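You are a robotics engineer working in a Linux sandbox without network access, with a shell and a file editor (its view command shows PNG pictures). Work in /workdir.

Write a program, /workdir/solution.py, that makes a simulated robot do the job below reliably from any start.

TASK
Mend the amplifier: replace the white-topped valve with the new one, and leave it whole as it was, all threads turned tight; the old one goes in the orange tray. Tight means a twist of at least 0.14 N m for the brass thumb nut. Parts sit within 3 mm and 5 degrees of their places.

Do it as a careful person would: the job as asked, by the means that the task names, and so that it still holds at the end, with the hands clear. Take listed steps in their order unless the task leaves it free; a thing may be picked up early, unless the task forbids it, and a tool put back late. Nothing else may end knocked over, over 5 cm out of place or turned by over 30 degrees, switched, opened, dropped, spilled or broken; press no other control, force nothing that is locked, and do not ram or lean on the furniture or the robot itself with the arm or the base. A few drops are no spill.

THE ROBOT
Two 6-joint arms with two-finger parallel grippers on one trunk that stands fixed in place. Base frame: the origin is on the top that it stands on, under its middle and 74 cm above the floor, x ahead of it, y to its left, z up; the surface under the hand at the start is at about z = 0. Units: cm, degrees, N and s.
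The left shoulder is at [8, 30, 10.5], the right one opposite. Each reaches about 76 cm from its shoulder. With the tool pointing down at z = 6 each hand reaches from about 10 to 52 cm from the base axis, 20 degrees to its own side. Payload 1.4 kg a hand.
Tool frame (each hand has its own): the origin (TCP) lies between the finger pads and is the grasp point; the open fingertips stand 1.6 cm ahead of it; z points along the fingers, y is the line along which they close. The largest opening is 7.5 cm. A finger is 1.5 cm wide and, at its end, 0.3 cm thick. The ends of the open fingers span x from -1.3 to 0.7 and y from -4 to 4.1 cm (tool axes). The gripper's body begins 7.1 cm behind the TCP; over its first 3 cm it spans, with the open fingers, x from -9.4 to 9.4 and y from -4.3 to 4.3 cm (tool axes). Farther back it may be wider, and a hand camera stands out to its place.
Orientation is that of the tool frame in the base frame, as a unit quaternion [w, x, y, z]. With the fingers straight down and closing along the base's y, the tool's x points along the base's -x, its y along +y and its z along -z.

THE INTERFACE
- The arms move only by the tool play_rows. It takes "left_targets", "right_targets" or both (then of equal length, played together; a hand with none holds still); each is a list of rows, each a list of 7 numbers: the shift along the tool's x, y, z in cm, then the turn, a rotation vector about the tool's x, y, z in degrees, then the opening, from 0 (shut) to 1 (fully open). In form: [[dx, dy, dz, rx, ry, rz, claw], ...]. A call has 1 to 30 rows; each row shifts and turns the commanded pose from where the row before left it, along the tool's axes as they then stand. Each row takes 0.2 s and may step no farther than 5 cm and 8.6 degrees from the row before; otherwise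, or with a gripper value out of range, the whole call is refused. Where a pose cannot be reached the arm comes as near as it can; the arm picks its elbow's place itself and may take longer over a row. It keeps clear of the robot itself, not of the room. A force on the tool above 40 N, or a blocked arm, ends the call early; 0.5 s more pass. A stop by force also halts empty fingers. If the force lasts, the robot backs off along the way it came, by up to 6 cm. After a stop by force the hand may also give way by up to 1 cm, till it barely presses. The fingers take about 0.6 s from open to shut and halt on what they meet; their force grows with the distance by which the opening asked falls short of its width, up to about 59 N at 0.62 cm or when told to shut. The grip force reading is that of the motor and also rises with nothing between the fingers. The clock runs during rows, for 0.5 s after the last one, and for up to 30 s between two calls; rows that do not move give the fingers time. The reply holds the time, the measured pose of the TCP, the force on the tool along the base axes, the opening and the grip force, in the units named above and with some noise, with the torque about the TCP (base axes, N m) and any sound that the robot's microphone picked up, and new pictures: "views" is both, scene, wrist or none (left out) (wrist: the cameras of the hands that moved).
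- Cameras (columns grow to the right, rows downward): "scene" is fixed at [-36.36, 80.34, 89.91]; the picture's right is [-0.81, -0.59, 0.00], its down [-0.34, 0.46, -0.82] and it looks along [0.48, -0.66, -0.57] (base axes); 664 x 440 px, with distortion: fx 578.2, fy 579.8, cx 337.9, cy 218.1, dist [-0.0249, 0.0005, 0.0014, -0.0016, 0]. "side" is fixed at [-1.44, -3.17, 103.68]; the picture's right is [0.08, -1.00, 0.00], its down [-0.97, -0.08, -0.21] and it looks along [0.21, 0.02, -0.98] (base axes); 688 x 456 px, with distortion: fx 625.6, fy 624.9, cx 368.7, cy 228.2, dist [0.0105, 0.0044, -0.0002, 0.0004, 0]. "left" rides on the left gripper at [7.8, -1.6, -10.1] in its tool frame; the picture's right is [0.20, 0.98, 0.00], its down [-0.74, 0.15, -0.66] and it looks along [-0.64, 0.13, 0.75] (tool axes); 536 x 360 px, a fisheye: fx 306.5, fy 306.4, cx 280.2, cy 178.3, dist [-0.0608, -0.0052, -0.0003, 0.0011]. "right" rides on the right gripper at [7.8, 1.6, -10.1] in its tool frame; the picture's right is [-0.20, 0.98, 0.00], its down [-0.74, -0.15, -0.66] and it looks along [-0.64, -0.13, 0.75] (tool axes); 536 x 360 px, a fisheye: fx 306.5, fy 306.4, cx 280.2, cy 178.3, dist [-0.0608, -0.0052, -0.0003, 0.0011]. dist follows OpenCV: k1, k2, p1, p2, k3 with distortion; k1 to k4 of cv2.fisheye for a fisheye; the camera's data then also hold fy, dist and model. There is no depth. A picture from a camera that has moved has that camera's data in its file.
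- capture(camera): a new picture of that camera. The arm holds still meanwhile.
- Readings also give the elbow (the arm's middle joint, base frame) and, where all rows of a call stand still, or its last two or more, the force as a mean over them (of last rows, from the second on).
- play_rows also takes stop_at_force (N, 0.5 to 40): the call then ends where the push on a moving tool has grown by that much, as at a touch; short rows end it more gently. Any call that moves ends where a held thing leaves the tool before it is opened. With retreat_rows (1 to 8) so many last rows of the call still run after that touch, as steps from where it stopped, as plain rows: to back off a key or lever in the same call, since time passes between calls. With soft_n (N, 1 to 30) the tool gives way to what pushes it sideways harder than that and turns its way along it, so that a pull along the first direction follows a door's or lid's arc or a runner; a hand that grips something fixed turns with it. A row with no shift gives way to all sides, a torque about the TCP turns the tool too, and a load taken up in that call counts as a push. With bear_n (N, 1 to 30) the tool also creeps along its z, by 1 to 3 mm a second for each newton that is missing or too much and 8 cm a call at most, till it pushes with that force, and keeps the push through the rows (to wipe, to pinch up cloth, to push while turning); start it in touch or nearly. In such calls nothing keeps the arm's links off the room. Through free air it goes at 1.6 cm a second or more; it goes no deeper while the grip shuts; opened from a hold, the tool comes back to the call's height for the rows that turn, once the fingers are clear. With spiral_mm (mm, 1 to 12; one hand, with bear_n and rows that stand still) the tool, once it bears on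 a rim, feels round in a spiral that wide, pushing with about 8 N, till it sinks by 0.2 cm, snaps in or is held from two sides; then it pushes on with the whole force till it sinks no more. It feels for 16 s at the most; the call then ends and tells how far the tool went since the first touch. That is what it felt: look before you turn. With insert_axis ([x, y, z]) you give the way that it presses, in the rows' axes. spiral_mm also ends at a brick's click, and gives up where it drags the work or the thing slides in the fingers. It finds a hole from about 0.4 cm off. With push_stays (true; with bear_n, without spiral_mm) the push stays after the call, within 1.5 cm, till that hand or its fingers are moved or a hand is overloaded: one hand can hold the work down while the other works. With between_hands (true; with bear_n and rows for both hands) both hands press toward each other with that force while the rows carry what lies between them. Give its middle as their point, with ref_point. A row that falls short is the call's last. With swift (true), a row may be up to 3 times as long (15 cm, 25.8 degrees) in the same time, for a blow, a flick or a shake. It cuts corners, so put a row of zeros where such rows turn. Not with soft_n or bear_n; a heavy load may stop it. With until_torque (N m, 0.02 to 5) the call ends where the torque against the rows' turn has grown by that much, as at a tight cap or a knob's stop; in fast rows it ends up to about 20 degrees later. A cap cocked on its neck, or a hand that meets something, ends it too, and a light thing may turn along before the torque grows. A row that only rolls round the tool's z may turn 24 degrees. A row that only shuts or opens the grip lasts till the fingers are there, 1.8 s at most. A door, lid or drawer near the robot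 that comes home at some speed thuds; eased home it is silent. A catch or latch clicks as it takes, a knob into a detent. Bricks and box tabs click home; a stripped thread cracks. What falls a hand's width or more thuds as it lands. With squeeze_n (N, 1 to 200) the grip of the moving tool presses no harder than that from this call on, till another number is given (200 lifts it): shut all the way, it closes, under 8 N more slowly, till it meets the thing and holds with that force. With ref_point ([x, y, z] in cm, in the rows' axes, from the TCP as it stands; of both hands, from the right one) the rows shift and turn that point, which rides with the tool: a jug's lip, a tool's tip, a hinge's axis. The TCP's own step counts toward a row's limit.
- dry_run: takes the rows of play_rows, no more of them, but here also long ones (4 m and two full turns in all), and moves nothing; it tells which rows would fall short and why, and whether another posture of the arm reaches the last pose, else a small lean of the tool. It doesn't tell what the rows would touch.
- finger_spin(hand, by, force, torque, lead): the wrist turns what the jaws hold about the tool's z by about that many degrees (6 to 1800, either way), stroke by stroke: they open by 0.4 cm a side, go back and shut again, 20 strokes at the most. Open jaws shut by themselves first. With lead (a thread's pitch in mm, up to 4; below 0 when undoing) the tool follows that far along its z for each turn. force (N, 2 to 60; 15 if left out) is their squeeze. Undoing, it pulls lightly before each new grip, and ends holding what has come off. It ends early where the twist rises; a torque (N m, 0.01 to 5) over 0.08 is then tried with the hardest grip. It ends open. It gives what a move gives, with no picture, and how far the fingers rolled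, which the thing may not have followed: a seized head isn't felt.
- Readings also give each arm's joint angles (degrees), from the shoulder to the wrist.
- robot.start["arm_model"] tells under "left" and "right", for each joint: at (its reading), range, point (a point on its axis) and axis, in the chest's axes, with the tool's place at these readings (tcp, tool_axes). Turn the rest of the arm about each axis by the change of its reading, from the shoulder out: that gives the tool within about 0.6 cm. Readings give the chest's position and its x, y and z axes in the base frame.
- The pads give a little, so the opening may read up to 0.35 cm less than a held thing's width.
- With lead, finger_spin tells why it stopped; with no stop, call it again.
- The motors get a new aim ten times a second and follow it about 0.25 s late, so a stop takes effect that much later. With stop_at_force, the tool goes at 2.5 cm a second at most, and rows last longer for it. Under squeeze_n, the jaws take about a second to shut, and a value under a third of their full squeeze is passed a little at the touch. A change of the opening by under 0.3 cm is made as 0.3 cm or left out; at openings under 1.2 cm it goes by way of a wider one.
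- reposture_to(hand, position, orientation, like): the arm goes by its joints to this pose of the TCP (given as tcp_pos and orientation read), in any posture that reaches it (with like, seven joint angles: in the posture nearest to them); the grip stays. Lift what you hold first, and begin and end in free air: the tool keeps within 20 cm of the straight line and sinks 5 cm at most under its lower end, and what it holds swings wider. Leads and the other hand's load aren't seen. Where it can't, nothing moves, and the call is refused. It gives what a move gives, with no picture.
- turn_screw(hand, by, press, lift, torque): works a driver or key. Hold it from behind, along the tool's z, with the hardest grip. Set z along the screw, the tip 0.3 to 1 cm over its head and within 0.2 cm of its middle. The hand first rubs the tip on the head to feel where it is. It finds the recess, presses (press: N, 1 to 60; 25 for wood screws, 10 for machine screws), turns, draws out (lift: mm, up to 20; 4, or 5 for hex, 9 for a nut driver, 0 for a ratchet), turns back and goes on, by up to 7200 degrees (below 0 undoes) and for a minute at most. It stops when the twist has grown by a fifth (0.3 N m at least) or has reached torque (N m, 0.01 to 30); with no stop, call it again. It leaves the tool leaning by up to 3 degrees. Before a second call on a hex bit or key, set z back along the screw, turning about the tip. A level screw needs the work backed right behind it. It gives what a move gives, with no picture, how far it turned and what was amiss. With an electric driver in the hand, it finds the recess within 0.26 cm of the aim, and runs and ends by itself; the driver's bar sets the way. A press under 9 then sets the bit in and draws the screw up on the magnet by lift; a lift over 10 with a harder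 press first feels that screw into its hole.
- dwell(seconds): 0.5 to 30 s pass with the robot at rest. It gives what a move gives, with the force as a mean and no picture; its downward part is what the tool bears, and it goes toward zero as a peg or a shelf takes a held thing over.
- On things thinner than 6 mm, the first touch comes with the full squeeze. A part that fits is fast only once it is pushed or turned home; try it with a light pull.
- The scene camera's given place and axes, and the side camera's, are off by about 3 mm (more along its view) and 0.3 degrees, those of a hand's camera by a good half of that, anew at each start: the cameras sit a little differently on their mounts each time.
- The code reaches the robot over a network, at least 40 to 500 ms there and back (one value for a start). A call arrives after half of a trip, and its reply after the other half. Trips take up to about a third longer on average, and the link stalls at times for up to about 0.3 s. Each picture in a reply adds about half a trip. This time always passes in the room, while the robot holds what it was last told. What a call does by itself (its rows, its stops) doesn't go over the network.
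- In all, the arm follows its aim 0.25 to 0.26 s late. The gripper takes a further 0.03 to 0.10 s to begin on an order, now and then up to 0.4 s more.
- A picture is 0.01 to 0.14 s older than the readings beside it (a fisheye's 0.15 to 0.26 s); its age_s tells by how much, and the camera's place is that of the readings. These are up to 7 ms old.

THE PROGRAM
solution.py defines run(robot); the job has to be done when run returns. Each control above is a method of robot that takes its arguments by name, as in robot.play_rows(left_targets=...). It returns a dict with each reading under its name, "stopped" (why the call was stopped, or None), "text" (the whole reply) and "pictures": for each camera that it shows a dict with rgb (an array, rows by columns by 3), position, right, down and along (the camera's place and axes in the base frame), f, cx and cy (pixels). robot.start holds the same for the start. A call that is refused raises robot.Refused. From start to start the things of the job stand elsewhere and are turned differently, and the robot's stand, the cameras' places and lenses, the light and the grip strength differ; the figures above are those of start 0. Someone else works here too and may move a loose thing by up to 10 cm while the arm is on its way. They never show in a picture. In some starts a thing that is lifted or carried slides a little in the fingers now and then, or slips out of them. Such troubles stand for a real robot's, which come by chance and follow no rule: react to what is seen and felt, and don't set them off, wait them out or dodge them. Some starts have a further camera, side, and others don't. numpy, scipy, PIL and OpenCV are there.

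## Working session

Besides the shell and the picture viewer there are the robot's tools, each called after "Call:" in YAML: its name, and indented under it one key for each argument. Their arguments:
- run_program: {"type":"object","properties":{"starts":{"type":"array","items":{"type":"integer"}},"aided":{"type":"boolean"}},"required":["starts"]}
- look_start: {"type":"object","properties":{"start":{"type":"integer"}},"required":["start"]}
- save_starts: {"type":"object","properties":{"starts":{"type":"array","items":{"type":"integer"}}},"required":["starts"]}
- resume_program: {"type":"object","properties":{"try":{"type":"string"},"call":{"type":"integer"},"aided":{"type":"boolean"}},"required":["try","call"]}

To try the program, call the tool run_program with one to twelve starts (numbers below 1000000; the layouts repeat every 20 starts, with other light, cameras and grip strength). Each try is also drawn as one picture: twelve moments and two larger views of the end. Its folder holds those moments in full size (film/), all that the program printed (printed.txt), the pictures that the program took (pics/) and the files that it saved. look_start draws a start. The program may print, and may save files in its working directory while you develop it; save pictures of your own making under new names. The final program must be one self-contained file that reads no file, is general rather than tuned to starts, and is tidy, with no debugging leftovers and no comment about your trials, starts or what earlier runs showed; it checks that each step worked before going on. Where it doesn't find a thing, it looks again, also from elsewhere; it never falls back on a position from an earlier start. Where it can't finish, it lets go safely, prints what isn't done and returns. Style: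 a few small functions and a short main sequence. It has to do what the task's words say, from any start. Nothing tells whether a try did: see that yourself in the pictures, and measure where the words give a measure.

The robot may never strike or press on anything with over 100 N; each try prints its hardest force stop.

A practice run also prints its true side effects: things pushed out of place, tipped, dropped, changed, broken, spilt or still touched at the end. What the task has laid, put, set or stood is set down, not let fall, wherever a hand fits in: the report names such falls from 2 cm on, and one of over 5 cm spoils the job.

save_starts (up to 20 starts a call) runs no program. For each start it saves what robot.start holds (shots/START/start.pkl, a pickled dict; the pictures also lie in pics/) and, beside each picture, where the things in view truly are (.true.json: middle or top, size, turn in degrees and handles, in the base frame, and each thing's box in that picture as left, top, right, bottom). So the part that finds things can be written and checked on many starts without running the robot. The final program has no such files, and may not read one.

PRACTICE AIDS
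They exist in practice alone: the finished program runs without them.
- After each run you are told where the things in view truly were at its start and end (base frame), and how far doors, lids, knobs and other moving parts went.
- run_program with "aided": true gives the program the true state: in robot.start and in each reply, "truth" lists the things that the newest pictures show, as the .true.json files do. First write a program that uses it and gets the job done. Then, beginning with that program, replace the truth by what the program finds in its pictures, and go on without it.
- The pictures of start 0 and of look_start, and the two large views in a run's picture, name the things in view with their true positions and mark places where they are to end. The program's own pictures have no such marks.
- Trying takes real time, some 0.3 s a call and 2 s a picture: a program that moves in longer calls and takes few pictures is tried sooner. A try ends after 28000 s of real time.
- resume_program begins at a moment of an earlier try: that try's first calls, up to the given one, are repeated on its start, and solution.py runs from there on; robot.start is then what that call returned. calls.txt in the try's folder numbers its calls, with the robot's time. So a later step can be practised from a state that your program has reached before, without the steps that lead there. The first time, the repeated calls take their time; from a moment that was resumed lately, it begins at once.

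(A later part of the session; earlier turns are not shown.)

```bash
cd /workdir; cat src/a_geom.py src/b_shapes.py src/c_vision.py
```

```text
"""Replace the white-topped valve of the amplifier.

Every thing has a model of convex solids. Its outline is fitted to the pictures by a Kalman filter that also
learns how far the arms and the cameras are from their readings. Units: cm, degrees, N.
"""
import contextlib
import functools
import itertools

import cv2
import numpy as np
from scipy import ndimage
from scipy.spatial import ConvexHull
from scipy.spatial.transform import Rotation

UP = np.array([0.0, 0.0, 1.0])


class Failed(Exception):
    """A step did not work."""


# ---------------------------------------------------------------- geometry

def pose(p=(0, 0, 0), r=(0, 0, 0)):
    """A 4 x 4 pose from a position and a rotation vector or matrix."""
    T = np.eye(4)
    T[:3, :3] = r if np.ndim(r) == 2 else cv2.Rodrigues(np.radians(np.asarray(r, float)))[0]
    T[:3, 3] = p
    return T


def inv(T):
    return np.linalg.inv(T)


def norm(v):
    return np.linalg.norm(v, axis=-1)


def unit(v):
    return np.asarray(v, float) / (norm(v)[..., None] + 1e-12)


def rotvec(T):
    return Rotation.from_matrix(T[..., :3, :3]).as_rotvec(degrees=True)


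def apply(T, points):
    """Points moved by a pose, or by each of many poses."""
    return np.asarray(points, float) @ np.swapaxes(T[..., :3, :3], -1, -2) + (T[:3, 3] if T.ndim == 2 else T[..., None, :3, 3])


def raised(T, height):
    return pose(UP * height) @ T


def turned(angle):
    return pose(r=UP * angle)


def heading(v):
    return np.degrees(np.arctan2(v[1], v[0]))


def lean(T):
    """The angle between the z axis of a pose and the vertical."""
    return np.degrees(np.arccos(np.clip(T[2, 2], -1, 1)))


def angle_about(axis, a, b):
    return np.degrees(np.arctan2(np.cross(a, b) @ axis, np.sum(a * b, -1) - (a @ axis) * (b @ axis)))


def between(A, B, step=0.5, turn=3.0):
    """Poses on the straight way from A (left out) to B."""
    shift, spin = B[:3, 3] - A[:3, 3], rotvec(inv(A) @ B)
    n = int(np.ceil(max(1, norm(shift) / step, norm(spin) / turn)))
    return np.array([pose(shift * k / n) @ A @ pose(r=spin * k / n) for k in range(1, n + 1)])


# ---------------------------------------------------------------- models of the things

COLOURS = {"table": (165, 150, 125), "maroon": (100, 55, 58), "black": (58, 58, 57), "metal": (165, 165, 165),
           "white": (175, 173, 165), "brass": (170, 130, 30), "wood": (160, 112, 68), "orange": (185, 78, 22),
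           "brown": (48, 36, 32), "glass": (110, 102, 88), "getter": (45, 44, 46), "hole": (70, 60, 58),
           "bore": (75, 52, 26), "ivory": (175, 173, 165)}
SHINY = ["metal", "getter"]


class Solid:
    """A convex piece of a thing. Only a `seen` one gives outlines, only a `hard` one is an obstacle."""

    def __init__(self, points, colour, seen=True, hard=True):
        points = np.asarray(points, float)
        hull = ConvexHull(points)
        self.planes, face = np.unique(hull.equations.round(5) + 0.0, axis=0, return_inverse=True)
        face = face.ravel()
        edges = [(*np.delete(hull.simplices[i], k), face[i], face[j])
                 for i, row in enumerate(hull.neighbors) for k, j in enumerate(row) if face[i] < face[j]]
        self.ends, self.faces = points[np.array(edges)[:, :2]], np.array(edges)[:, 2:]
        self.centre = points.mean(0)
        self.radius = norm(points - self.centre).max()
        self.points, self.colour, self.seen, self.hard = points, colour, seen, hard

    def outline(self, eye, spacing):
        """Points on the silhouette and the direction of the edge at each."""
        facing = (self.planes @ [*eye, 1] > 0)[self.faces]
        a, b = self.ends[facing[:, 0] != facing[:, 1]].transpose(1, 0, 2)
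        reach = np.cumsum(norm(b - a))
        if not len(reach):
            return a, a
        n = int(max(6, reach[-1] / spacing))
        at = (np.arange(n) + 0.5) * reach[-1] / n
        k = np.searchsorted(reach, at)
        along = unit(b - a)[k]
        return b[k] - along * (reach[k] - at)[:, None], along

    def depth(self, eye, rays):
        """How far along each ray the solid is met (inf where it is missed)."""
        out = np.full(len(rays), np.inf)
        towards = self.centre - eye
        near = towards @ towards - (rays @ towards) ** 2 < self.radius ** 2
        slope = rays[near] @ self.planes[:, :3].T + 1e-12
        t = -(self.planes @ [*eye, 1]) / slope
        enter, leave = np.where(slope < 0, t, 0).max(1), np.where(slope > 0, t, np.inf).min(1)
        out[near] = np.where((enter < leave) & (enter > 0), enter, np.inf)
        return out

    def distance(self, points):
        return (points @ self.planes[:, :3].T + self.planes[:, 3]).max(-1)


def box(xs, ys, zs, bevel=0.0):
    corners = np.array(list(itertools.product(xs, ys, zs)), float)
    inward = np.sign(corners.mean(0) - corners) * bevel
    return np.vstack([corners + inward * (1 - axis) for axis in np.eye(3)])


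def lathe(profile, x=0.0, y=0.0, sides=20):
    """A round body from (radius, z) pairs."""
    a = np.arange(sides) * 2 * np.pi / sides
    grow = 1 + (np.pi / sides) ** 2 / 3
    return np.vstack([np.c_[x + r * grow * np.cos(a), y + r * grow * np.sin(a), np.full(sides, z)] for r, z in profile])


def rod(radius, low, high, x=0.0, y=0.0, sides=20):
    return lathe([(radius, low), (radius, high)], x, y, sides)


# The amplifier's frame lies on the table under the middle socket: x along the row of valves, y to the back.
# The guard's frame lies on its top, a nut's on its underside, a valve's at its pin tips with x to its mark.
SOCKETS, STUDS = (-5.0, 0.0, 5.0), (-9.7, 9.7)
SEAT_Z, GUARD_Z, STUD_Z = 4.0, 14.8, 16.0
PIN_LENGTH, GUARD_DEPTH, HOLDER_Z, TRAY_FLOOR = 1.4, 1.4, 3.4, 0.4
PINS = (0.6, 0), (0, 0.8), (-1, 0), (0, -0.8)


def amplifier_solids():
    solids = [Solid(box((-11.45, 11.45), (-3.755, 10.165), (0.49, 5), 0.1), "maroon"),
              Solid(rod(1.28, 5, 9.12, 0, 7.67, 12), "metal", seen=False),
              Solid(rod(1.28, 9.12, 9.13, 0, 7.67), "metal", hard=False),
              Solid(box((7.6, 9.8), (-5.7, -3.8), (1.6, 3.8)), "black", seen=False)]
    for x in (-6, 6):
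        solids.append(Solid(box((x - 2.94, x + 2.94), (5.35, 9.65), (4.8, 9.93), 0.2), "black"))
    for x in STUDS:
        solids += [Solid(rod(0.59, 5, 14.6, x, 0, 12), "metal"), Solid(rod(0.25, 14.6, STUD_Z, x, 0, 10), "metal")]
    for x in SOCKETS:
        solids += [Solid(rod(1.78, 5, 5.39, x), "ivory", hard=False),
                   Solid(box((x - 0.15, x + 0.15), (-2.95, -2.1), (5, 5.02)), "ivory", hard=False)]
        solids += [Solid(rod(0.24, 5.39, 5.4, x + b, -a, 10), "hole", hard=False) for a, b in PINS]
    return solids


def guard_solids():
    solids = [Solid(box((-11, 11), (-2.6, 2.6), (-0.2, 0)), "metal")]
    solids += [Solid(box((-11, 11), (s * 2.6, s * 2.4), (-GUARD_DEPTH, -0.1)), "metal") for s in (-1, 1)]
    holes = [(1.4 * i, 1.2 * j) for i in range(-5, 6) for j in (-1, 0, 1)] + [(x, 0) for x in STUDS]
    return solids + [Solid(rod(0.335, 0, 0.01, x, y, 10), "hole", hard=False) for x, y in holes]


def nut_solids():
    return [Solid(rod(1.055, 0.4, 1.46), "brass"), Solid(rod(0.6, 0, 0.4), "brass"),
            Solid(rod(0.31, -0.01, 1.47, sides=10), "bore", hard=False)]


def valve_solids(top):
    dome = [(1.42, 6.62)] + [(1.42 * np.cos(a), 8.1 + 1.52 * np.sin(a)) for a in np.radians([0, 20, 40, 60, 82])]
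    solids = [Solid(rod(1.485, PIN_LENGTH, 3.8), "brown"), Solid(rod(1.38, 3.8, 6.62, sides=12), "glass", seen=False),
              Solid(lathe(dome, sides=16), top, seen=top != "glass"),
              Solid(box((1.48, 1.52), (-0.125, 0.125), (1.8, 3.2)), "ivory", hard=False)]
    pin = [(0.08, 0), (0.16, 0.2), (0.16, PIN_LENGTH)]
    return solids + [Solid(lathe(pin, x, y, 8), "brass", seen=False, hard=False) for x, y in PINS]


def holder_solids():
    return [Solid(rod(3.4, 0, HOLDER_Z, sides=28), "wood"), Solid(rod(1.58, HOLDER_Z, HOLDER_Z + 0.01), "bore", hard=False)]


def tray_solids():
    rim = np.vstack([lathe([(0.9, 0), (1.05, 2.8)], x, y, 16) for x in (-3.2, 3.2) for y in (-5.2, 5.2)])
    rim = np.vstack([rim, box((-3.8, 3.8), (-5.8, 5.8), (0, 2.8))])
    walls = [rim[rim @ outward > 0.99] for s in (-1, 1) for outward in ((s / 3.8, 0, 0), (0, s / 5.8, 0))]
    return [Solid(points, "orange") for points in walls + [box((-3.8, 3.8), (-5.8, 5.8), (0, TRAY_FLOOR))]]


@functools.cache
def hand_solids(width):
    tip = [(0.55, 0, 1.57), (0.55, 0.31, 1.57), (-0.7, 0, 1.55), (-0.7, 0.25, 1.55)]
    waist = [(0.555, 0.1, -1.08), (0.555, 0.76, -1.08), (-2.93, 0.065, -1.08), (-2.93, 0.5, -1.08)]
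    root = [(0.555, 0.3, -5), (0.555, 2.38, -5), (-5.35, 0.275, -3.6), (-5.35, 1, -3.6)]
    heel = [(1, 0.3, -7), (1, 2.7, -7), (1, 2.7, -5.2), (-7, 0.3, -7), (-7, 0.3, -4.8), (-7, 2.5, -7)]
    fingers = [Solid((np.array(points) + [0, width / 2, 0]) * [1, s, 1], "black", seen)
               for points, seen in ((tip + waist, True), (waist + root, True), (root + heel, False)) for s in (-1, 1)]
    return fingers + [Solid(box((-9.4, 1.2), (-6, 6), (-9.3, -6.3)), "black", seen=False)]


def hand_balls(width, camera_y):
    """Balls (x, y, z, radius) that fill a hand, in the tool frame."""
    finger = [(0.4, 1.45, 0.2), (-0.7, 1.45, 0.2), (0.4, 0.3, 0.35), (-1.1, 0.3, 0.35), (0.3, -1.2, 0.5), (-1.9, -1.2, 0.5),
              (0, -2.7, 0.8), (-2.9, -2.7, 0.8), (-0.3, -4.3, 1.2), (-4.5, -4.5, 1.1), (-0.4, -6, 1.45), (-3, -6, 1.45),
              (-6.3, -5.8, 1.3), (-8.5, -6.3, 1.3)]
    balls = [(x, s * (width / 2 + r), z, r) for x, z, r in finger for s in (-1, 1)]
    balls += [(x, y, -8.4, 1.7) for x in (-8, -4.4, -0.7) for y in (-3, 0, 3)]
    balls += [(-4.4, 0, z, 3.3) for z in (-11.5, -15, -18.5)] + [(-8.3, 0, -10.3, 1.5)]
    return np.array(balls + [(x, camera_y * x / 8, -12.3, 1.1) for x in (1.5, 3.5, 5.5)] + [(8.7, camera_y, -11.5, 2.3)])


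# ---------------------------------------------------------------- seeing

GAMMA = 2.0


class Belief:
    """The joint Gaussian estimate of all errors, in blocks of six numbers."""

    def __init__(self):
        self.mean, self.cov = np.zeros(0), np.zeros((0, 0))

    def add(self, sigma):
        block = np.arange(6) + len(self.mean)
        self.mean, self.cov = np.pad(self.mean, (0, 6)), np.pad(self.cov, (0, 6))
        self.forget(block, sigma)
        return block

    def forget(self, block, sigma, keep=0.0):
        """Keep only a share of what is known of a block; the rest is drawn anew with this spread."""
        keep = np.broadcast_to(keep, 6)
        self.mean[block] *= keep
        self.cov[block] *= keep[:, None]
        self.cov[:, block] *= keep
        self.loosen(block, sigma * np.sqrt(1 - keep ** 2))

    def loosen(self, block, sigma, axes=np.eye(6)):
        self.cov[np.ix_(block, block)] += axes * np.square(sigma) @ axes.T + 1e-8 * np.eye(6)

    def save(self):
        return self.mean.copy(), self.cov.copy()

    def restore(self, saved):
        self.mean, self.cov = saved[0].copy(), saved[1].copy()


class Thing:
    """A rigid thing, placed in the base frame or on a parent (another thing or a hand)."""

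    def __init__(self, name, solids, belief, **traits):
        self.name, self.solids, self.belief = name, solids, belief
        self.block, self.local, self.parent = belief.add(np.zeros(6)), None, None
        self.round, self.keyed, self.cast = False, False, 0
        self.__dict__.update(traits)

    def put(self, local, sigma=np.zeros(6), parent=None):
        self.local, self.parent = local, parent
        self.belief.forget(self.block, np.zeros(6))
        self.loosen(sigma)

    def move_to(self, parent, sigma):
        """From now on the thing rides on this parent."""
        self.put(inv(parent.pose()) @ self.pose() if parent else self.pose(), sigma, parent)

    def loosen(self, sigma, frame=None):
        """Allow for an unknown shift and turn about the axes of a frame (by default the thing's own)."""
        D = np.eye(4) if frame is None else inv(self.pose()) @ frame
        axes = np.kron(np.eye(2), D[:3, :3])
        axes[:3, 3:] = np.radians(np.cross(D[:3, 3], D[:3, :3].T).T)
        axes[5] *= not self.round
        self.belief.loosen(self.block, sigma, axes)

    def relative(self, x=None):
        error = (self.belief.mean if x is None else x)[self.block]
        return self.local @ pose(error[:3], error[3:])

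    def pose(self, x=None):
        return self.parent.pose(x) @ self.relative(x) if self.parent else self.relative(x)

    def corners(self):
        return np.vstack([solid.points for solid in self.solids])

    def middle(self):
        return apply(self.pose(), (self.corners().min(0) + self.corners().max(0)) / 2)

    def blocks(self):
        return [*self.block, *(self.parent.blocks() if self.parent else [])]


def tones(rgb):
    """Brightness, redness and yellowness on a log scale, where differences do not depend on light and cast."""
    r, g, b = np.moveaxis(np.log(np.asarray(rgb, np.float32) + 14), -1, 0)
    return np.stack([(r + g + b) * 0.1, r - g, g - b], -1)


def sample(image, uv):
    flat = uv.reshape(len(uv), -1, 2).astype(np.float32)
    values = cv2.remap(image, flat, None, cv2.INTER_LINEAR, borderMode=cv2.BORDER_REPLICATE)
    return values.reshape(uv.shape[:-1] + image.shape[2:])


class View:
    """A picture, its lens, the camera (a Thing) that took it and the balls (x, y, z, radius) that stand in its way."""

    def __init__(self, picture, camera, balls):
        self.rgb = cv2.GaussianBlur(np.asarray(picture["rgb"], np.float32), (0, 0), 0.6)
        self.tones = tones(self.rgb) - camera.cast
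        self.light = cv2.GaussianBlur((np.asarray(picture["rgb"], np.float32) / 255) ** GAMMA, (0, 0), 0.6)
        self.size = np.array(self.rgb.shape[1::-1])
        self.focal = np.array([picture["f"], picture.get("fy", picture["f"])])
        self.middle = np.array([picture["cx"], picture["cy"]])
        self.dist = np.asarray(picture.get("dist", np.zeros(5)), float)
        self.fisheye = picture.get("model") == "fisheye"
        self.camera, self.eye = camera, camera.pose()
        self.centres, self.radii = apply(inv(self.eye), balls[:, :3]), balls[:, 3]

    def pixels(self, points):
        """Pixels of points given in the camera's frame."""
        k, flat = self.dist, points[..., :2]
        if self.fisheye:
            t = np.arctan2(norm(flat), points[..., 2])[..., None]
            xy = unit(flat) * t * np.polyval([*k[3::-1], 1], np.minimum(t * t, 3))
        else:
            xy = flat / np.maximum(points[..., 2:], 1e-3)
            r = np.minimum(np.sum(xy * xy, -1, keepdims=True), 2)
            xy = xy * (np.polyval([k[4], k[1], k[0], 1], r) + 2 * (xy @ k[[3, 2]])[..., None]) + r * k[[3, 2]]
        return xy * self.focal + self.middle

    def rays(self, uv):
        K = np.array([[self.focal[0], 0, self.middle[0]], [0, self.focal[1], self.middle[1]], [0, 0, 1]])
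        undistort = cv2.fisheye.undistortPoints if self.fisheye else cv2.undistortPoints
        xy = undistort(np.asarray(uv, float).reshape(-1, 1, 2), K, self.dist)[:, 0]
        return unit(np.c_[xy, np.ones(len(xy))])

    def shows(self, uv, border=4):
        inside = ((uv > border) & (uv < self.size - 1 - border)).all(-1)
        return inside & (norm((uv - self.middle) / self.focal) < 0.93)

    def probe(self, image, points):
        """What an image of this view holds at points of the room, and whether they lie in it."""
        uv = self.pixels(apply(inv(self.eye), points))
        return sample(image, uv), self.shows(uv)


def first_hits(view, things, uv):
    """For each pixel the nearest solid (None for the table or an arm) and its distance."""
    rays, eye = view.rays(uv), view.camera.pose()
    along = rays @ view.centres.T
    blocked = (along > 0) & (norm(view.centres) ** 2 - along ** 2 < view.radii ** 2)
    solids, depths = [None], [np.where(blocked, along, 1e4).min(1)]
    for thing in things:
        C = inv(thing.pose()) @ eye
        local = rays @ C[:3, :3].T
        for solid in thing.solids:
            solids.append(solid)
            depths.append(solid.depth(C[:3, 3], local))
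    return np.array(solids, object)[np.argmin(depths, 0)], np.min(depths, 0)


class Outline:
    """The visible outline of some things in a view, with the change of colour expected across it."""

    def __init__(self, view, things, scene):
        self.view, self.things = view, things
        rows = []
        for k, thing in enumerate(things):
            C = inv(view.camera.pose()) @ thing.pose()
            eye = inv(C)[:3, 3]
            for solid in (s for s in thing.solids if s.seen):
                points, along = solid.outline(eye, 4 * norm(solid.centre - eye) / view.focal[0])
                uv = view.pixels(apply(C, np.stack([points, points + along * 0.01, points * 0.99 + solid.centre * 0.01])))
                out = unit(uv[1] - uv[0])[:, ::-1] * [1, -1]
                out *= np.sign(np.sum(out * (uv[0] - uv[2]), 1))[:, None]
                rows.append((points, uv[0], out, np.full(len(out), k), np.full(len(out), solid), norm(points - eye)))
        points, uv, out, owner, solid, depth = map(np.concatenate, zip(*rows))
        keep = view.shows(uv)
        hit, far = first_hits(view, scene, np.clip(np.vstack([uv - out * 0.7, uv + out * 2]), 0, view.size))
        (inner, outer), far = hit.reshape(2, -1), far[len(uv):]
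        inside = np.array([s.colour for s in solid])
        outside = np.array([s.colour if s else "table" for s in outer])
        jump = tones([COLOURS[c] for c in inside]) - tones([COLOURS[c] for c in outside])
        keep &= (inner == solid) & (norm(jump) > 0.1) & (outside != "glass") & (far > depth - 1)
        self.points, self.out, self.owner, self.solid = points[keep], out[keep], owner[keep], solid[keep]
        self.jump, self.shiny = jump[keep], (np.isin(inside, SHINY) | np.isin(outside, SHINY))[keep]

    def pixels(self, x=None):
        to_camera = inv(self.view.camera.pose(x))
        T = np.array([to_camera @ thing.pose(x) for thing in self.things])[self.owner]
        return self.view.pixels(np.einsum("nij,nj->ni", T[:, :3, :3], self.points) + T[:, :3, 3])

    def jacobian(self, x, free):
        uv = self.pixels(x)
        return uv, np.stack([self.pixels(x + 1e-3 * step) - uv for step in np.eye(len(x))[free]], -1) * 1e3

    def agreement(self, image, uv, gap):
        """How well (0 to 1) the colours to both sides of the pixels uv[..., point, :] fit the outline."""
        seen = sample(image, uv - self.out * gap) - sample(image, uv + self.out * gap)
        size = np.maximum(norm(self.jump), 0.1)
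        along = np.sum(seen * self.jump, -1) / size
        fit = along * np.abs(along) / (norm(seen) + 1e-6) / size
        return np.clip(np.where(self.shiny, np.maximum(fit, np.minimum(norm(seen) * 3, 0.5)), fit) * 1.4, 0, 1)

    def edges(self, uv, reach):
        """The offset in pixels from each point to the fitting edge nearby, and the trust in it."""
        offsets = np.arange(-reach - 0.5, reach + 0.6, 0.5)
        line = uv + offsets[:, None, None] * self.out
        slope = norm(sample(self.view.light, line + self.out * 0.7) - sample(self.view.light, line - self.out * 0.7))
        before, here, after = slope[:-2], slope[1:-1], slope[2:]
        trust = self.agreement(self.view.tones, line[1:-1], 1.6) * here / (here + 0.012) * (here >= before) * (here > after)
        best = (trust * here ** 0.3 * np.exp(-(offsets[1:-1, None] / reach) ** 2)).argmax(0), np.arange(len(uv))
        peak = 0.25 * (after - before)[best] / np.maximum((2 * here - before - after)[best], 1e-3)
        return offsets[1:-1][best[0]] + np.clip(peak, -0.25, 0.25), trust[best]


def search(outline, belief, free, rounds=7, tries=500):
    """Move the estimate to where the outline fits best, by ever narrower random draws from the prior."""
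    uv, J = outline.jacobian(belief.mean, free)
    root = np.linalg.cholesky(belief.cov[np.ix_(free, free)] + 1e-9 * np.eye(len(free)))
    _, gain, modes = np.linalg.svd(J.reshape(-1, len(free)) @ root / np.sqrt(len(uv)), full_matrices=False)
    basis = root @ modes[gain > 1].T
    if gain[0] < 1.5:
        return
    moves, gain = (J @ basis).reshape(-1, basis.shape[1]).T, gain[gain > 1]
    rng, elite = np.random.default_rng(0), np.zeros((1, len(gain)))
    for spread in np.geomspace(1.3 * gain[0], 0.8, rounds):
        blur = np.clip(spread / 3, 1, 4)
        draws = elite[rng.integers(len(elite), size=tries)] + rng.normal(size=(tries, len(gain))) * np.minimum(spread / gain, 1.3)
        draws = np.vstack([elite, draws])
        image = cv2.GaussianBlur(outline.view.tones, (0, 0), blur * 0.7)
        score = outline.agreement(image, uv + (draws @ moves).reshape(len(draws), -1, 2), 1.5 * blur).mean(1)
        elite = draws[np.argsort(0.002 * np.sum(draws ** 2, 1) - score)[:12]]
    belief.mean[free] += basis @ elite[0]


def fit(view, things, scene, belief):
    """Update the belief from one view. Returns for each thing the share of its outline found, and its length.

    Blur makes a thing look a little larger or smaller all round, so that part of the misses is not used.
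    """
    outline = Outline(view, things, scene)
    free = np.unique(view.camera.blocks() + [i for thing in things for i in thing.blocks()])
    prior, P = belief.mean.copy(), belief.cov[:, free]
    if len(outline.owner) >= 8:
        search(outline, belief, free)
    for reach, tolerance, renew in ((4, 2.0, True), (2.5, 1.0, False), (2, 0.6, True)):
        outline = Outline(view, things, scene) if renew else outline
        if len(outline.owner) < 8:
            belief.mean = prior
            return [(0.0, 0)] * len(things)
        uv, J = outline.jacobian(belief.mean, free)
        H = np.einsum("ni,nik->nk", outline.out, J)
        miss, trust = outline.edges(uv, reach)
        wanted = miss + H @ (belief.mean - prior)[free]
        for _ in range(5):
            weights = (outline.owner == np.arange(len(things))[:, None]) * trust / (1 + (miss / tolerance) ** 2) ** 2
            weighted = H.T * weights.sum(0) - (weights @ H).T / (weights.sum(1) + 1) @ weights
            gain = P @ inv(np.eye(len(free)) + weighted @ H @ P[free])
            belief.mean = prior + gain @ weighted @ wanted
            miss = wanted - H @ (belief.mean - prior)[free]
    shrink = gain @ weighted @ H @ P.T
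    belief.cov = belief.cov - (shrink + shrink.T) / 2
    found = (np.abs(miss) < 1) & (trust > 0.2)
    view.last = outline, miss, trust  # DEV
    return [(found[outline.owner == k].sum() / max(1, n), n) for k, n in enumerate(np.bincount(outline.owner, minlength=len(things)))]
```

```bash
cd /workdir; cat src/d_kin.py src/e_arm.py src/f_colour.py
```

```text
# ---------------------------------------------------------------- the arms

JOINTS = [0, 1, 3, 4, 5, 6]


class Chain:
    """Kinematics of an arm; all methods take many postures or poses at once."""

    def __init__(self, start, side):
        model = start["arm_model"][side]
        chest = pose(start["chest position"], np.transpose(start["chest axes"]))
        self.at = np.array(model["at"])[JOINTS]
        self.low, self.high = np.array(model["range"])[JOINTS].T
        self.points = apply(chest, np.array(model["point"])[JOINTS])
        self.axes = unit(np.array(model["axis"])[JOINTS] @ chest[:3, :3].T)
        self.home = chest @ pose(model["tcp"], Rotation.from_matrix(np.transpose(model["tool_axes"])).as_matrix())
        self.twists = np.zeros((6, 4, 4))
        self.twists[:, :3, :3] = np.cross(np.eye(3), self.axes[:, None])
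        self.twists[:, :3, 3] = np.cross(self.points, self.axes)
        self.wrist = self.points[5] + self.axes[5] * ((self.points[4] - self.points[5]) @ self.axes[5])

    def turn(self, joint, angle):
        a, twist = np.radians(angle)[..., None, None], self.twists[joint]
        return np.eye(4) + np.sin(a) * twist + (1 - np.cos(a)) * (twist @ twist)

    def links(self, q):
        """The displacement of each link from the posture of the model."""
        turns = self.turn(slice(None), q - self.at)
        return list(itertools.accumulate(np.moveaxis(turns, -3, 0), np.matmul))

    def tool(self, q):
        return self.links(q)[5] @ self.home

    def solve(self, T):
        """Joint angles for tool poses, whatever the joints' ranges; nan where the arm is too short."""
        p, (swing, pitch, _, _, yaw, roll) = self.points, self.axes
        G = T @ inv(self.home)
        d0 = angle_about(swing, self.wrist - p[0], (G @ [*self.wrist, 1])[..., :3] - p[0])
        G = self.turn(0, -d0) @ G
        pointing, rest = G[..., :3, :3] @ roll, angle_about(yaw, pitch, roll)
        d4 = np.sign(rest) * np.degrees(np.arccos(np.clip(pointing @ pitch, -1, 1))) - rest
        total = angle_about(pitch, self.turn(4, d4)[..., :3, :3] @ roll, pointing)
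        hand = self.turn(3, total) @ self.turn(4, d4)
        d5 = angle_about(roll, yaw, (inv(hand) @ G)[..., :3, :3] @ yaw)
        reach = (G @ inv(hand @ self.turn(5, d5)) @ [*p[3], 1])[..., :3] - p[1]
        upper, fore = p[2] - p[1], p[3] - p[2]
        cosine = (norm(reach) ** 2 - upper @ upper - fore @ fore) / (2 * norm(upper) * norm(fore))
        d2 = np.degrees(np.arccos(np.where(np.abs(cosine) < 1, cosine, np.nan))) - angle_about(pitch, upper, fore)
        d1 = angle_about(pitch, upper + self.turn(2, d2)[..., :3, :3] @ fore, reach)
        return self.at + np.stack([d0, d1, d2, total - d1 - d2, d4, d5], -1)

    def room(self, q):
        """Degrees left to the nearest end of a joint."""
        return np.nan_to_num(np.minimum(q - self.low, self.high - q).min(-1), nan=-99)

    def balls(self, q):
        """Balls that fill the arm from its foot to its wrist; the first seven are the foot and the upper arm."""
        p, links = self.points, self.links(q)
        across = unit(np.cross(p[3] - p[2], self.axes[1]))
        spots = [(0, p[0] - UP * 2, 5.5)] + [(1, p[1] + (p[2] - p[1]) * t, 5 - t * (t < 1)) for t in np.linspace(0, 1, 6)]
        spots += [(2, p[2] + (p[3] - p[2]) * t + across * 6 * (1 - t), 4) for t in np.linspace(0, 1, 6)]
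        spots += [(3, self.wrist + unit(p[4] - self.wrist) * 6, 4)]
        centres = np.stack([(links[k] @ [*point, 1])[..., :3] for k, point, _ in spots], -2)
        return centres, np.array([radius for _, _, radius in spots])


OPEN = 7.5
FRICTION = np.array([0.3, 0.45, 0.5, 0.45, 0.5, 0.3])
STIFFNESS = np.array([1.45, 1.45, 1.45, 0.155, 0.155, 0.14])
PLAY = np.full(6, 0.15)
REST = np.array([15.0, -20.0, 75.0, 75.0, 90.0, 0.0])
MAST = np.array([(0, 0, 2, 5.4), (0, 0, 7.5, 4.8)] + [(0.5 - 0.36 * h, 0, 7.3 + h, 3.2) for h in range(4, 50, 3)])
PLINTH = np.array([(4, y, -5, 7.5) for y in range(-24, 25, 4)])


def tool_pose(reading, side):
    return pose(reading[side + "_tcp_pos"], Rotation.from_quat(np.roll(reading[side + "_orientation"], -1)).as_matrix())


def camera_pose(picture):
    axes = np.transpose([picture["right"], picture["down"], picture["along"]])
    return pose(picture["position"], Rotation.from_matrix(axes).as_matrix())


def gaps(a, a_radii, b, b_radii):
    """The least gap between two sets of balls."""
    squares = np.sum(a * a, -1)[..., None] + np.sum(b * b, -1)[..., None, :] - 2 * a @ np.swapaxes(b, -1, -2)
    return (np.sqrt(np.abs(squares)) - a_radii[:, None] - b_radii).min((-1, -2))


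class Arm:
    """An arm with its hand and camera. Poses are true ones; joint angles are as the motors read them."""

    def __init__(self, world, side):
        start, belief = world.robot.start, world.belief
        self.world, self.side, self.chain = world, side, Chain(start, side)
        self.offset, self.play = belief.add(np.array([1.2, 1.2, 1.2, 2, 2, 2])), belief.add(PLAY)
        self.foot, self.camera, self.hand = (Thing(name, [], belief) for name in ("foot", side, "hand"))
        self.foot.put(pose(self.chain.points[0]), [0.7, 0.7, 0.5, 0.4, 0.4, 0.1])
        self.camera.put(inv(tool_pose(start, side)) @ camera_pose(start["pictures"][side]), np.full(6, 0.18), self)
        self.hand.put(np.eye(4), parent=self)
        self.command, self.bias, self.opening = tool_pose(start, side), np.zeros(6), OPEN
        self.aim = self.joints = self.chain.solve(self.command)
        self.held, self.adrift = None, False
        self.update()

    def read(self, name):
        return np.asarray(self.world.reading[f"{self.side}_{name}"], float)

    def update(self):
        """Take in a new reading; what was known of the joints' play fades as they move."""
        before, self.joints = self.joints, self.chain.solve(tool_pose(self.world.reading, self.side))
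        self.world.belief.forget(self.play, PLAY, 0.95 * np.exp(-np.abs(self.joints - before).max() / 40))
        self.world.belief.loosen(self.offset, 0.004 * np.sqrt(np.abs(self.joints - before)))
        self.hand.solids = hand_solids(round(float(self.read("gripper_width")), 1))

    def blocks(self):
        return [*self.offset, *self.play, *self.foot.block]

    def pose(self, x=None):
        return self.tool(x=x)

    def tool(self, q=None, x=None):
        x = self.world.belief.mean if x is None else x
        q = self.joints if q is None else q
        return self.foot.pose(x) @ inv(self.foot.local) @ self.chain.tool(q + x[self.offset] + x[self.play])

    def solve(self, T):
        x = self.world.belief.mean
        return self.chain.solve(self.foot.local @ inv(self.foot.pose()) @ T) - x[self.offset] - x[self.play]

    def bulk(self, width=None):
        return hand_balls(self.read("gripper_width") if width is None else width, self.camera.local[1, 3])

    def limbs(self, q=None):
        return np.column_stack(self.chain.balls(self.joints if q is None else q))

    def filled(self, q=None):
        """Balls that fill this arm and its hand; the fingers come first."""
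        return np.vstack([np.c_[apply(self.tool(q), self.bulk()[:, :3]), self.bulk()[:, 3] + 0.6], self.limbs(q)])

    def clearance(self, q, balls, ignore, other, table=1):
        """For each posture the least gap from the hand (these balls) and the forearm to the room and the robot."""
        hand, radii = apply(self.tool(q), balls[:, :3]), balls[:, 3]
        limbs, sizes = self.chain.balls(q)
        moving, fixed = (np.concatenate([hand, limbs[:, 9:]], 1), np.r_[radii, sizes[9:]]), np.vstack([MAST, PLINTH, other])
        return np.minimum.reduce([(self.world.distance(moving[0], ignore) - moving[1]).min(1),
                                  (moving[0][..., 2] - moving[1]).min(1) * table,
                                  gaps(hand, radii, limbs[:, :7], sizes[:7]), gaps(*moving, fixed[:, :3], fixed[:, 3])])

    def margin(self, T, width=None, ignore=(), other=None):
        """For tool poses: the clearance, negative out of reach. The other arm is at rest, or else fills the given balls."""
        other = self.world.other(self).filled(REST) if other is None else other
        q = self.solve(np.reshape(T, (-1, 4, 4)))
        margin = np.minimum(self.chain.room(q) - 1.5, 30) / 2
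        reached = margin > 0
        if reached.any():
            clear = self.clearance(q[reached], self.bulk(width), ignore, other, table=4)
            margin[reached] = np.minimum(margin[reached] + 0.2, clear)
        return margin.reshape(np.shape(T)[:-2])

    def route(self, goal, wanted):
        """Postures that lead to the goal, keeping the wanted clearance away from the ends (RRT-connect)."""
        start, rng = self.joints, np.random.default_rng(0)
        ends, balls, load = np.array([start, goal]), self.bulk(max(self.opening, self.read("gripper_width"))), self.held
        if load:
            balls = np.vstack([balls, np.c_[apply(load.relative(), load.balls[:, :3]), load.balls[:, 3]]])
        clearance = functools.partial(self.clearance, balls=balls, ignore=[load], other=self.world.other(self).filled())
        slack = clearance(ends) - 0.1

        def free(a, b):
            q = np.linspace(a, b, int(np.abs(b - a).max() / 1.5) + 2)
            needed = np.minimum(wanted, (slack + 0.06 * np.abs(q[:, None] - ends).max(-1)).min(1))
            return all((clearance(q[k::4]) >= needed[k::4]).all() for k in range(min(4, len(q))))

        trees = [[[start]], [[goal]]]
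        for k in range(1200):
            tree, other = trees[k % 2], trees[1 - k % 2]
            path = tree[rng.integers(len(tree))]
            if k:
                step = rng.normal(size=6) * [12, 8, 8, 10, 12, 20] + (REST - path[-1]) * [0, 0.4, 0.6, 0.3, 0.3, 0]
                new = np.clip(path[-1] + step * rng.uniform(0.1, 1.3), self.chain.low + 2, self.chain.high - 2)
                if abs(new[4] - 90) > 70 or not free(path[-1], new):
                    continue
                path = path + [new]
                tree.append(path)
            back = min(other, key=lambda p: norm(p[-1] - path[-1]) * rng.uniform(1, 1.5))
            if free(path[-1], back[-1]):
                path = (path + back[::-1])[::1 - 2 * (k % 2)]
                short = [0]
                while short[-1] < len(path) - 1:
                    i = short[-1]
                    short.append(next(j for j in range(len(path) - 1, i, -1) if j == i + 1 or free(path[i], path[j])))
                return [path[i] for i in short]
        return None

    def run_rows(self, postures, **options):
        """Send postures as rows, ahead of each joint by its friction. Returns False if the robot ended them early."""
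        self.regain_command()
        last, commands = self.joints, []
        ahead = self.chain.solve(self.command) - self.bias - last
        for q in postures:
            ahead = np.clip(ahead + 4 * (q - last), -FRICTION, FRICTION)
            commands.append(q + self.bias + ahead)
            self.aim = last = q
        poses = self.chain.tool(np.clip(commands, self.chain.low, self.chain.high))
        poses = np.vstack([between(a, b, 4.9, 25 if "swift" in options else 8.55) for a, b in zip([self.command, *poses], poses)])
        for first in range(0, len(poses), 30):
            part = poses[first:first + 30]
            steps = inv(np.array([self.command, *part[:-1]])) @ part
            rows = np.c_[steps[:, :3, 3], rotvec(steps), np.full(len(steps), self.opening / OPEN)]
            reply = self.world.call("play_rows", **{self.side + "_targets": rows.tolist()}, **options)
            self.command = part[-1]
            if reply["stopped"] or "out of reach" in reply["text"]:
                self.aim, self.adrift = self.joints, True
                return False
        return True

    def regain_command(self):
        """After a stop the robot's commanded pose is unknown: set it to the measured one."""
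        if self.adrift:
            self.command = tool_pose(self.world.reading, self.side)
            with contextlib.suppress(self.world.robot.Refused):
                self.world.call("reposture_to", hand=self.side, position=self.read("tcp_pos").tolist(),
                                orientation=self.read("orientation").tolist(), like=self.read("joint angles").tolist())
                self.adrift = False

    def travel(self, goal):
        """Go to a posture on a way that is clear of everything."""
        if np.abs(goal - self.joints).max() < 1:
            return
        path = self.route(goal, 2.0) or self.route(goal, 0.8)
        if path is None:
            raise Failed(f"no free way for the {self.side} arm")
        dense = np.vstack([np.linspace(a, b, 60) for a, b in zip(path, path[1:])])
        steps = inv(self.tool(dense[:-1])) @ self.tool(dense[1:])
        cost = np.r_[0, np.cumsum(np.maximum(norm(steps[:, :3, 3]) / 2.5, norm(rotvec(steps)) / 8) + 1e-6)]
        n = int(cost[-1]) + 3
        pace = np.cumsum(np.minimum(np.minimum(np.arange(n) + 1, n - np.arange(n)) / 3, 1))
        rows = np.transpose([np.interp(pace / pace[-1] * cost[-1], cost, joint) for joint in dense.T])
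        if not self.run_rows([*rows, goal]):
            raise Failed(f"the {self.side} arm was stopped on its way")

    def retreat(self):
        """Draw the hand out of a tight spot by the freest short way, then go to rest."""
        if np.abs(self.joints - REST).max() > 2:
            T = self.tool()
            ways = np.array([between(T, pose(way * 2.5) @ T @ pose(r=(0, -tilt, 0)), 0.51, 9)
                             for way in (UP, -T[:3, 2], T[:3, 0], -T[:3, 0]) for tilt in (0, 10, 20)])
            margins = np.minimum(self.margin(ways, ignore=[self.held], other=self.world.other(self).filled()), 2)
            self.run_rows(self.solve(ways[np.argmax(margins.sum(1) - 0.2 * np.arange(len(ways)))]))
            self.travel(REST)

    def slide(self, T, step=0.6, **options):
        """Move the tool straight to a pose."""
        postures = self.solve(between(self.tool(), T, step, 4))
        if self.chain.room(postures).min() < -2:
            raise Failed(f"the {self.side} arm does not reach")
        return self.run_rows(postures, **options)

    def settle(self, T, point=(0, 0, 1), within=0.08, tries=6):
        """Bring a point of the tool exactly to where it lies at a nearby pose, learning the joints' sag."""
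        for _ in range(tries):
            if not self.slide(T):
                raise Failed(f"the {self.side} arm was stopped")
            miss = apply(self.tool(), point) - apply(T, point)
            if norm(miss * [1, 1, 0.6]) < within:
                break
            self.bias = np.clip(self.bias + 0.5 * (self.aim - self.joints), -1.2, 1.2)
        return miss

    def press(self, T, point, force):
        """Aim at a pose and bear upwards with this force (N) at a point of the tool, allowing for the soft joints."""
        q = self.solve(T)
        levers = (apply(self.tool(q + np.eye(6) * 0.01), [point])[:, 0, 2] - apply(T, point)[2]) / np.radians(1)
        return self.run_rows(np.linspace(self.aim, q + force * levers / STIFFNESS, 4)[1:])

    def jaws(self, opening, squeeze=200):
        self.opening = opening
        self.world.call("play_rows", **{self.side + "_targets": [[0] * 6 + [opening / OPEN]]}, squeeze_n=squeeze)
        return float(self.read("gripper_width"))


# ---------------------------------------------------------------- colours on the table

CELL, TALLEST = 0.5, 28
GRID = np.stack(np.meshgrid(np.arange(-15, 70, CELL), np.arange(-65, 65, CELL), [0], indexing="ij"), -1)[:, :, 0]
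WORKSPACE = (abs(GRID[..., 0] - 26) < 32) & (abs(GRID[..., 1]) < 48)
TABLE = tones(COLOURS["table"])


def colour_cast(view):
    """How far the most common colour of the table's top is from the supposed one."""
    seen, inside = view.probe(view.tones, GRID)
    seen, cast = seen[inside & WORKSPACE & (GRID[..., 0] < 45)] - TABLE, np.zeros(3)
    for width in (0.12, 0.08, 0.05, 0.04, 0.03, 0.03):
        cast = np.average(seen, 0, np.exp(-0.5 * (norm((seen - cast) * [0.4, 1, 1]) / width) ** 2) + 1e-12)
    return cast.astype(np.float32)


def likeness(seen, colour):
    tone = tones(COLOURS[colour])
    off = norm((seen - tone) * [0.4 if colour in ("table", "metal") else 1, 1, 1])
    return np.exp(-0.5 * (off / (0.05 + 0.3 * norm(tone - TABLE))) ** 2)


def bare_table(view):
    off = cv2.GaussianBlur(view.tones, (0, 0), 1) - TABLE
    alike = (norm(off[..., 1:]) < 0.042) & (abs(off[..., 0] + 0.04) < 0.17)
    patches, _ = ndimage.label(ndimage.binary_opening(alike, iterations=2))
    return np.float32((patches > 0) & (np.bincount(patches.ravel()) > 1200)[patches])


def carve(heights, view):
    """Lower the heights, one for each square cm, to where the view sees the bare table past them."""
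    levels = np.arange(TALLEST)[:, None, None]
    bare, inside = view.probe(ndimage.minimum_filter(bare_table(view), 5), GRID[::2, ::2] + levels[..., None] * UP)
    return np.where(inside & (bare > 0.9), np.minimum(levels, heights), heights).min(0)


def depth_image(view, things):
    uv = np.mgrid[2:view.size[1]:4, 2:view.size[0]:4][::-1].transpose(1, 2, 0)
    depth = first_hits(view, things, uv.reshape(-1, 2))[1].reshape(uv.shape[:2])
    return cv2.resize(np.float32(depth), view.size, interpolation=cv2.INTER_NEAREST)


def top_view(thing):
    """For each colour the points at which it shows from above, when the thing lies on the table."""
    rest, eye = thing.rests[0], UP * 500
    corners = apply(rest, thing.corners())
    low, high = corners.min(0) - 1.2, corners.max(0) + 1.2
    step = norm(high - low) / 45
    ground = np.array([(x, y, 0) for x in np.arange(low[0], high[0], step) for y in np.arange(low[1], high[1], step)])
    rays = unit(ground - eye)
    depths = np.array([solid.depth(apply(inv(rest), eye), rays @ rest[:3, :3]) for solid in thing.solids] + [norm(ground - eye)])
    colours = np.array([solid.colour for solid in thing.solids] + ["table"])[depths.argmin(0)]
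    points = eye + rays * depths.min(0)[:, None]
    return {colour: points[colours == colour] for colour in sorted(set(colours) - {"glass", "hole", "bore", "ivory"})}


def candidates(views, thing):
    """The places on the table (poses) where the views best show the colours of the thing."""
    images = [np.dstack([view.tones, view.depth, bare_table(view)]) for view in views]

    @functools.cache
    def layer(z):
        seen, inside = map(np.array, zip(*[view.probe(image, GRID + UP * z) for view, image in zip(views, images)]))
        clear = inside & (seen[..., 3] > [norm(GRID + UP * z - view.eye[:3, 3]) - 1 for view in views])
        return seen[..., :3], clear, (seen[..., 4] * inside).max(0)

    def evidence(colour, z):
        seen, clear, bare = layer(z)
        alike = clear * likeness(seen, colour)
        return np.maximum(bare, alike.max(0)) if colour == "table" else (1 - bare) * alike.sum(0) / (clear.sum(0) + 0.4)

    yaws, parts, edges = np.arange(0, 1 if thing.round else 360, 10), top_view(thing), (np.arange(-31, 31) + 0.5) * CELL
    score = np.float32([WORKSPACE] * len(yaws))
    for colour, points in parts.items():
        share, levels = np.zeros_like(score), np.round(points[:, 2] / 0.7) * 0.7
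        for z in np.unique(levels):
            image = np.float32(evidence(colour, z))
            for k, yaw in enumerate(yaws):
                kernel = np.histogram2d(*apply(turned(yaw), points[levels == z])[:, :2].T, edges)[0]
                share[k] += cv2.filter2D(image, -1, kernel / len(points), borderType=cv2.BORDER_CONSTANT)
        score *= (0.05 + np.abs(share)) ** (1 / len(parts))
    peaks = np.argwhere((score > 0.28) & (score == ndimage.maximum_filter(score, (11, 11, 11), mode="wrap")))
    peaks = peaks[np.argsort(-score[tuple(peaks.T)])[:4]]
    P("candidates", thing.name, [(round(float(score[k, i, j]), 2), *GRID[i, j, :2].tolist(), int(yaws[k])) for k, i, j in peaks])  # DEV
    return [pose(GRID[i, j]) @ turned(yaws[k]) for k, i, j in peaks]


def roll_score(view, valve, scene):
    """How much the pins and the mark of a valve look as they do in the view."""
    uv = view.pixels(apply(inv(view.camera.pose()) @ valve.pose(), rod(1.6, 0, 3.4)))
    uv = np.stack(np.meshgrid(*np.linspace(uv.min(0), uv.max(0), 60).T), -1).reshape(-1, 2).clip(0, view.size - 1)
    brightness, _, yellowness = sample(view.tones, uv).T
    colours = np.array([solid.colour if solid else "table" for solid in first_hits(view, scene, uv)[0]])
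    pins = (yellowness[colours == "brass"] - 0.5) * 3
    mark = (brightness[colours == "ivory"] - np.average(brightness, weights=(colours == "brown") + 1e-6) - 0.17) * 3
    return pins.clip(-1, 1).sum() + mark.clip(-0.5, 0.5).sum()
```

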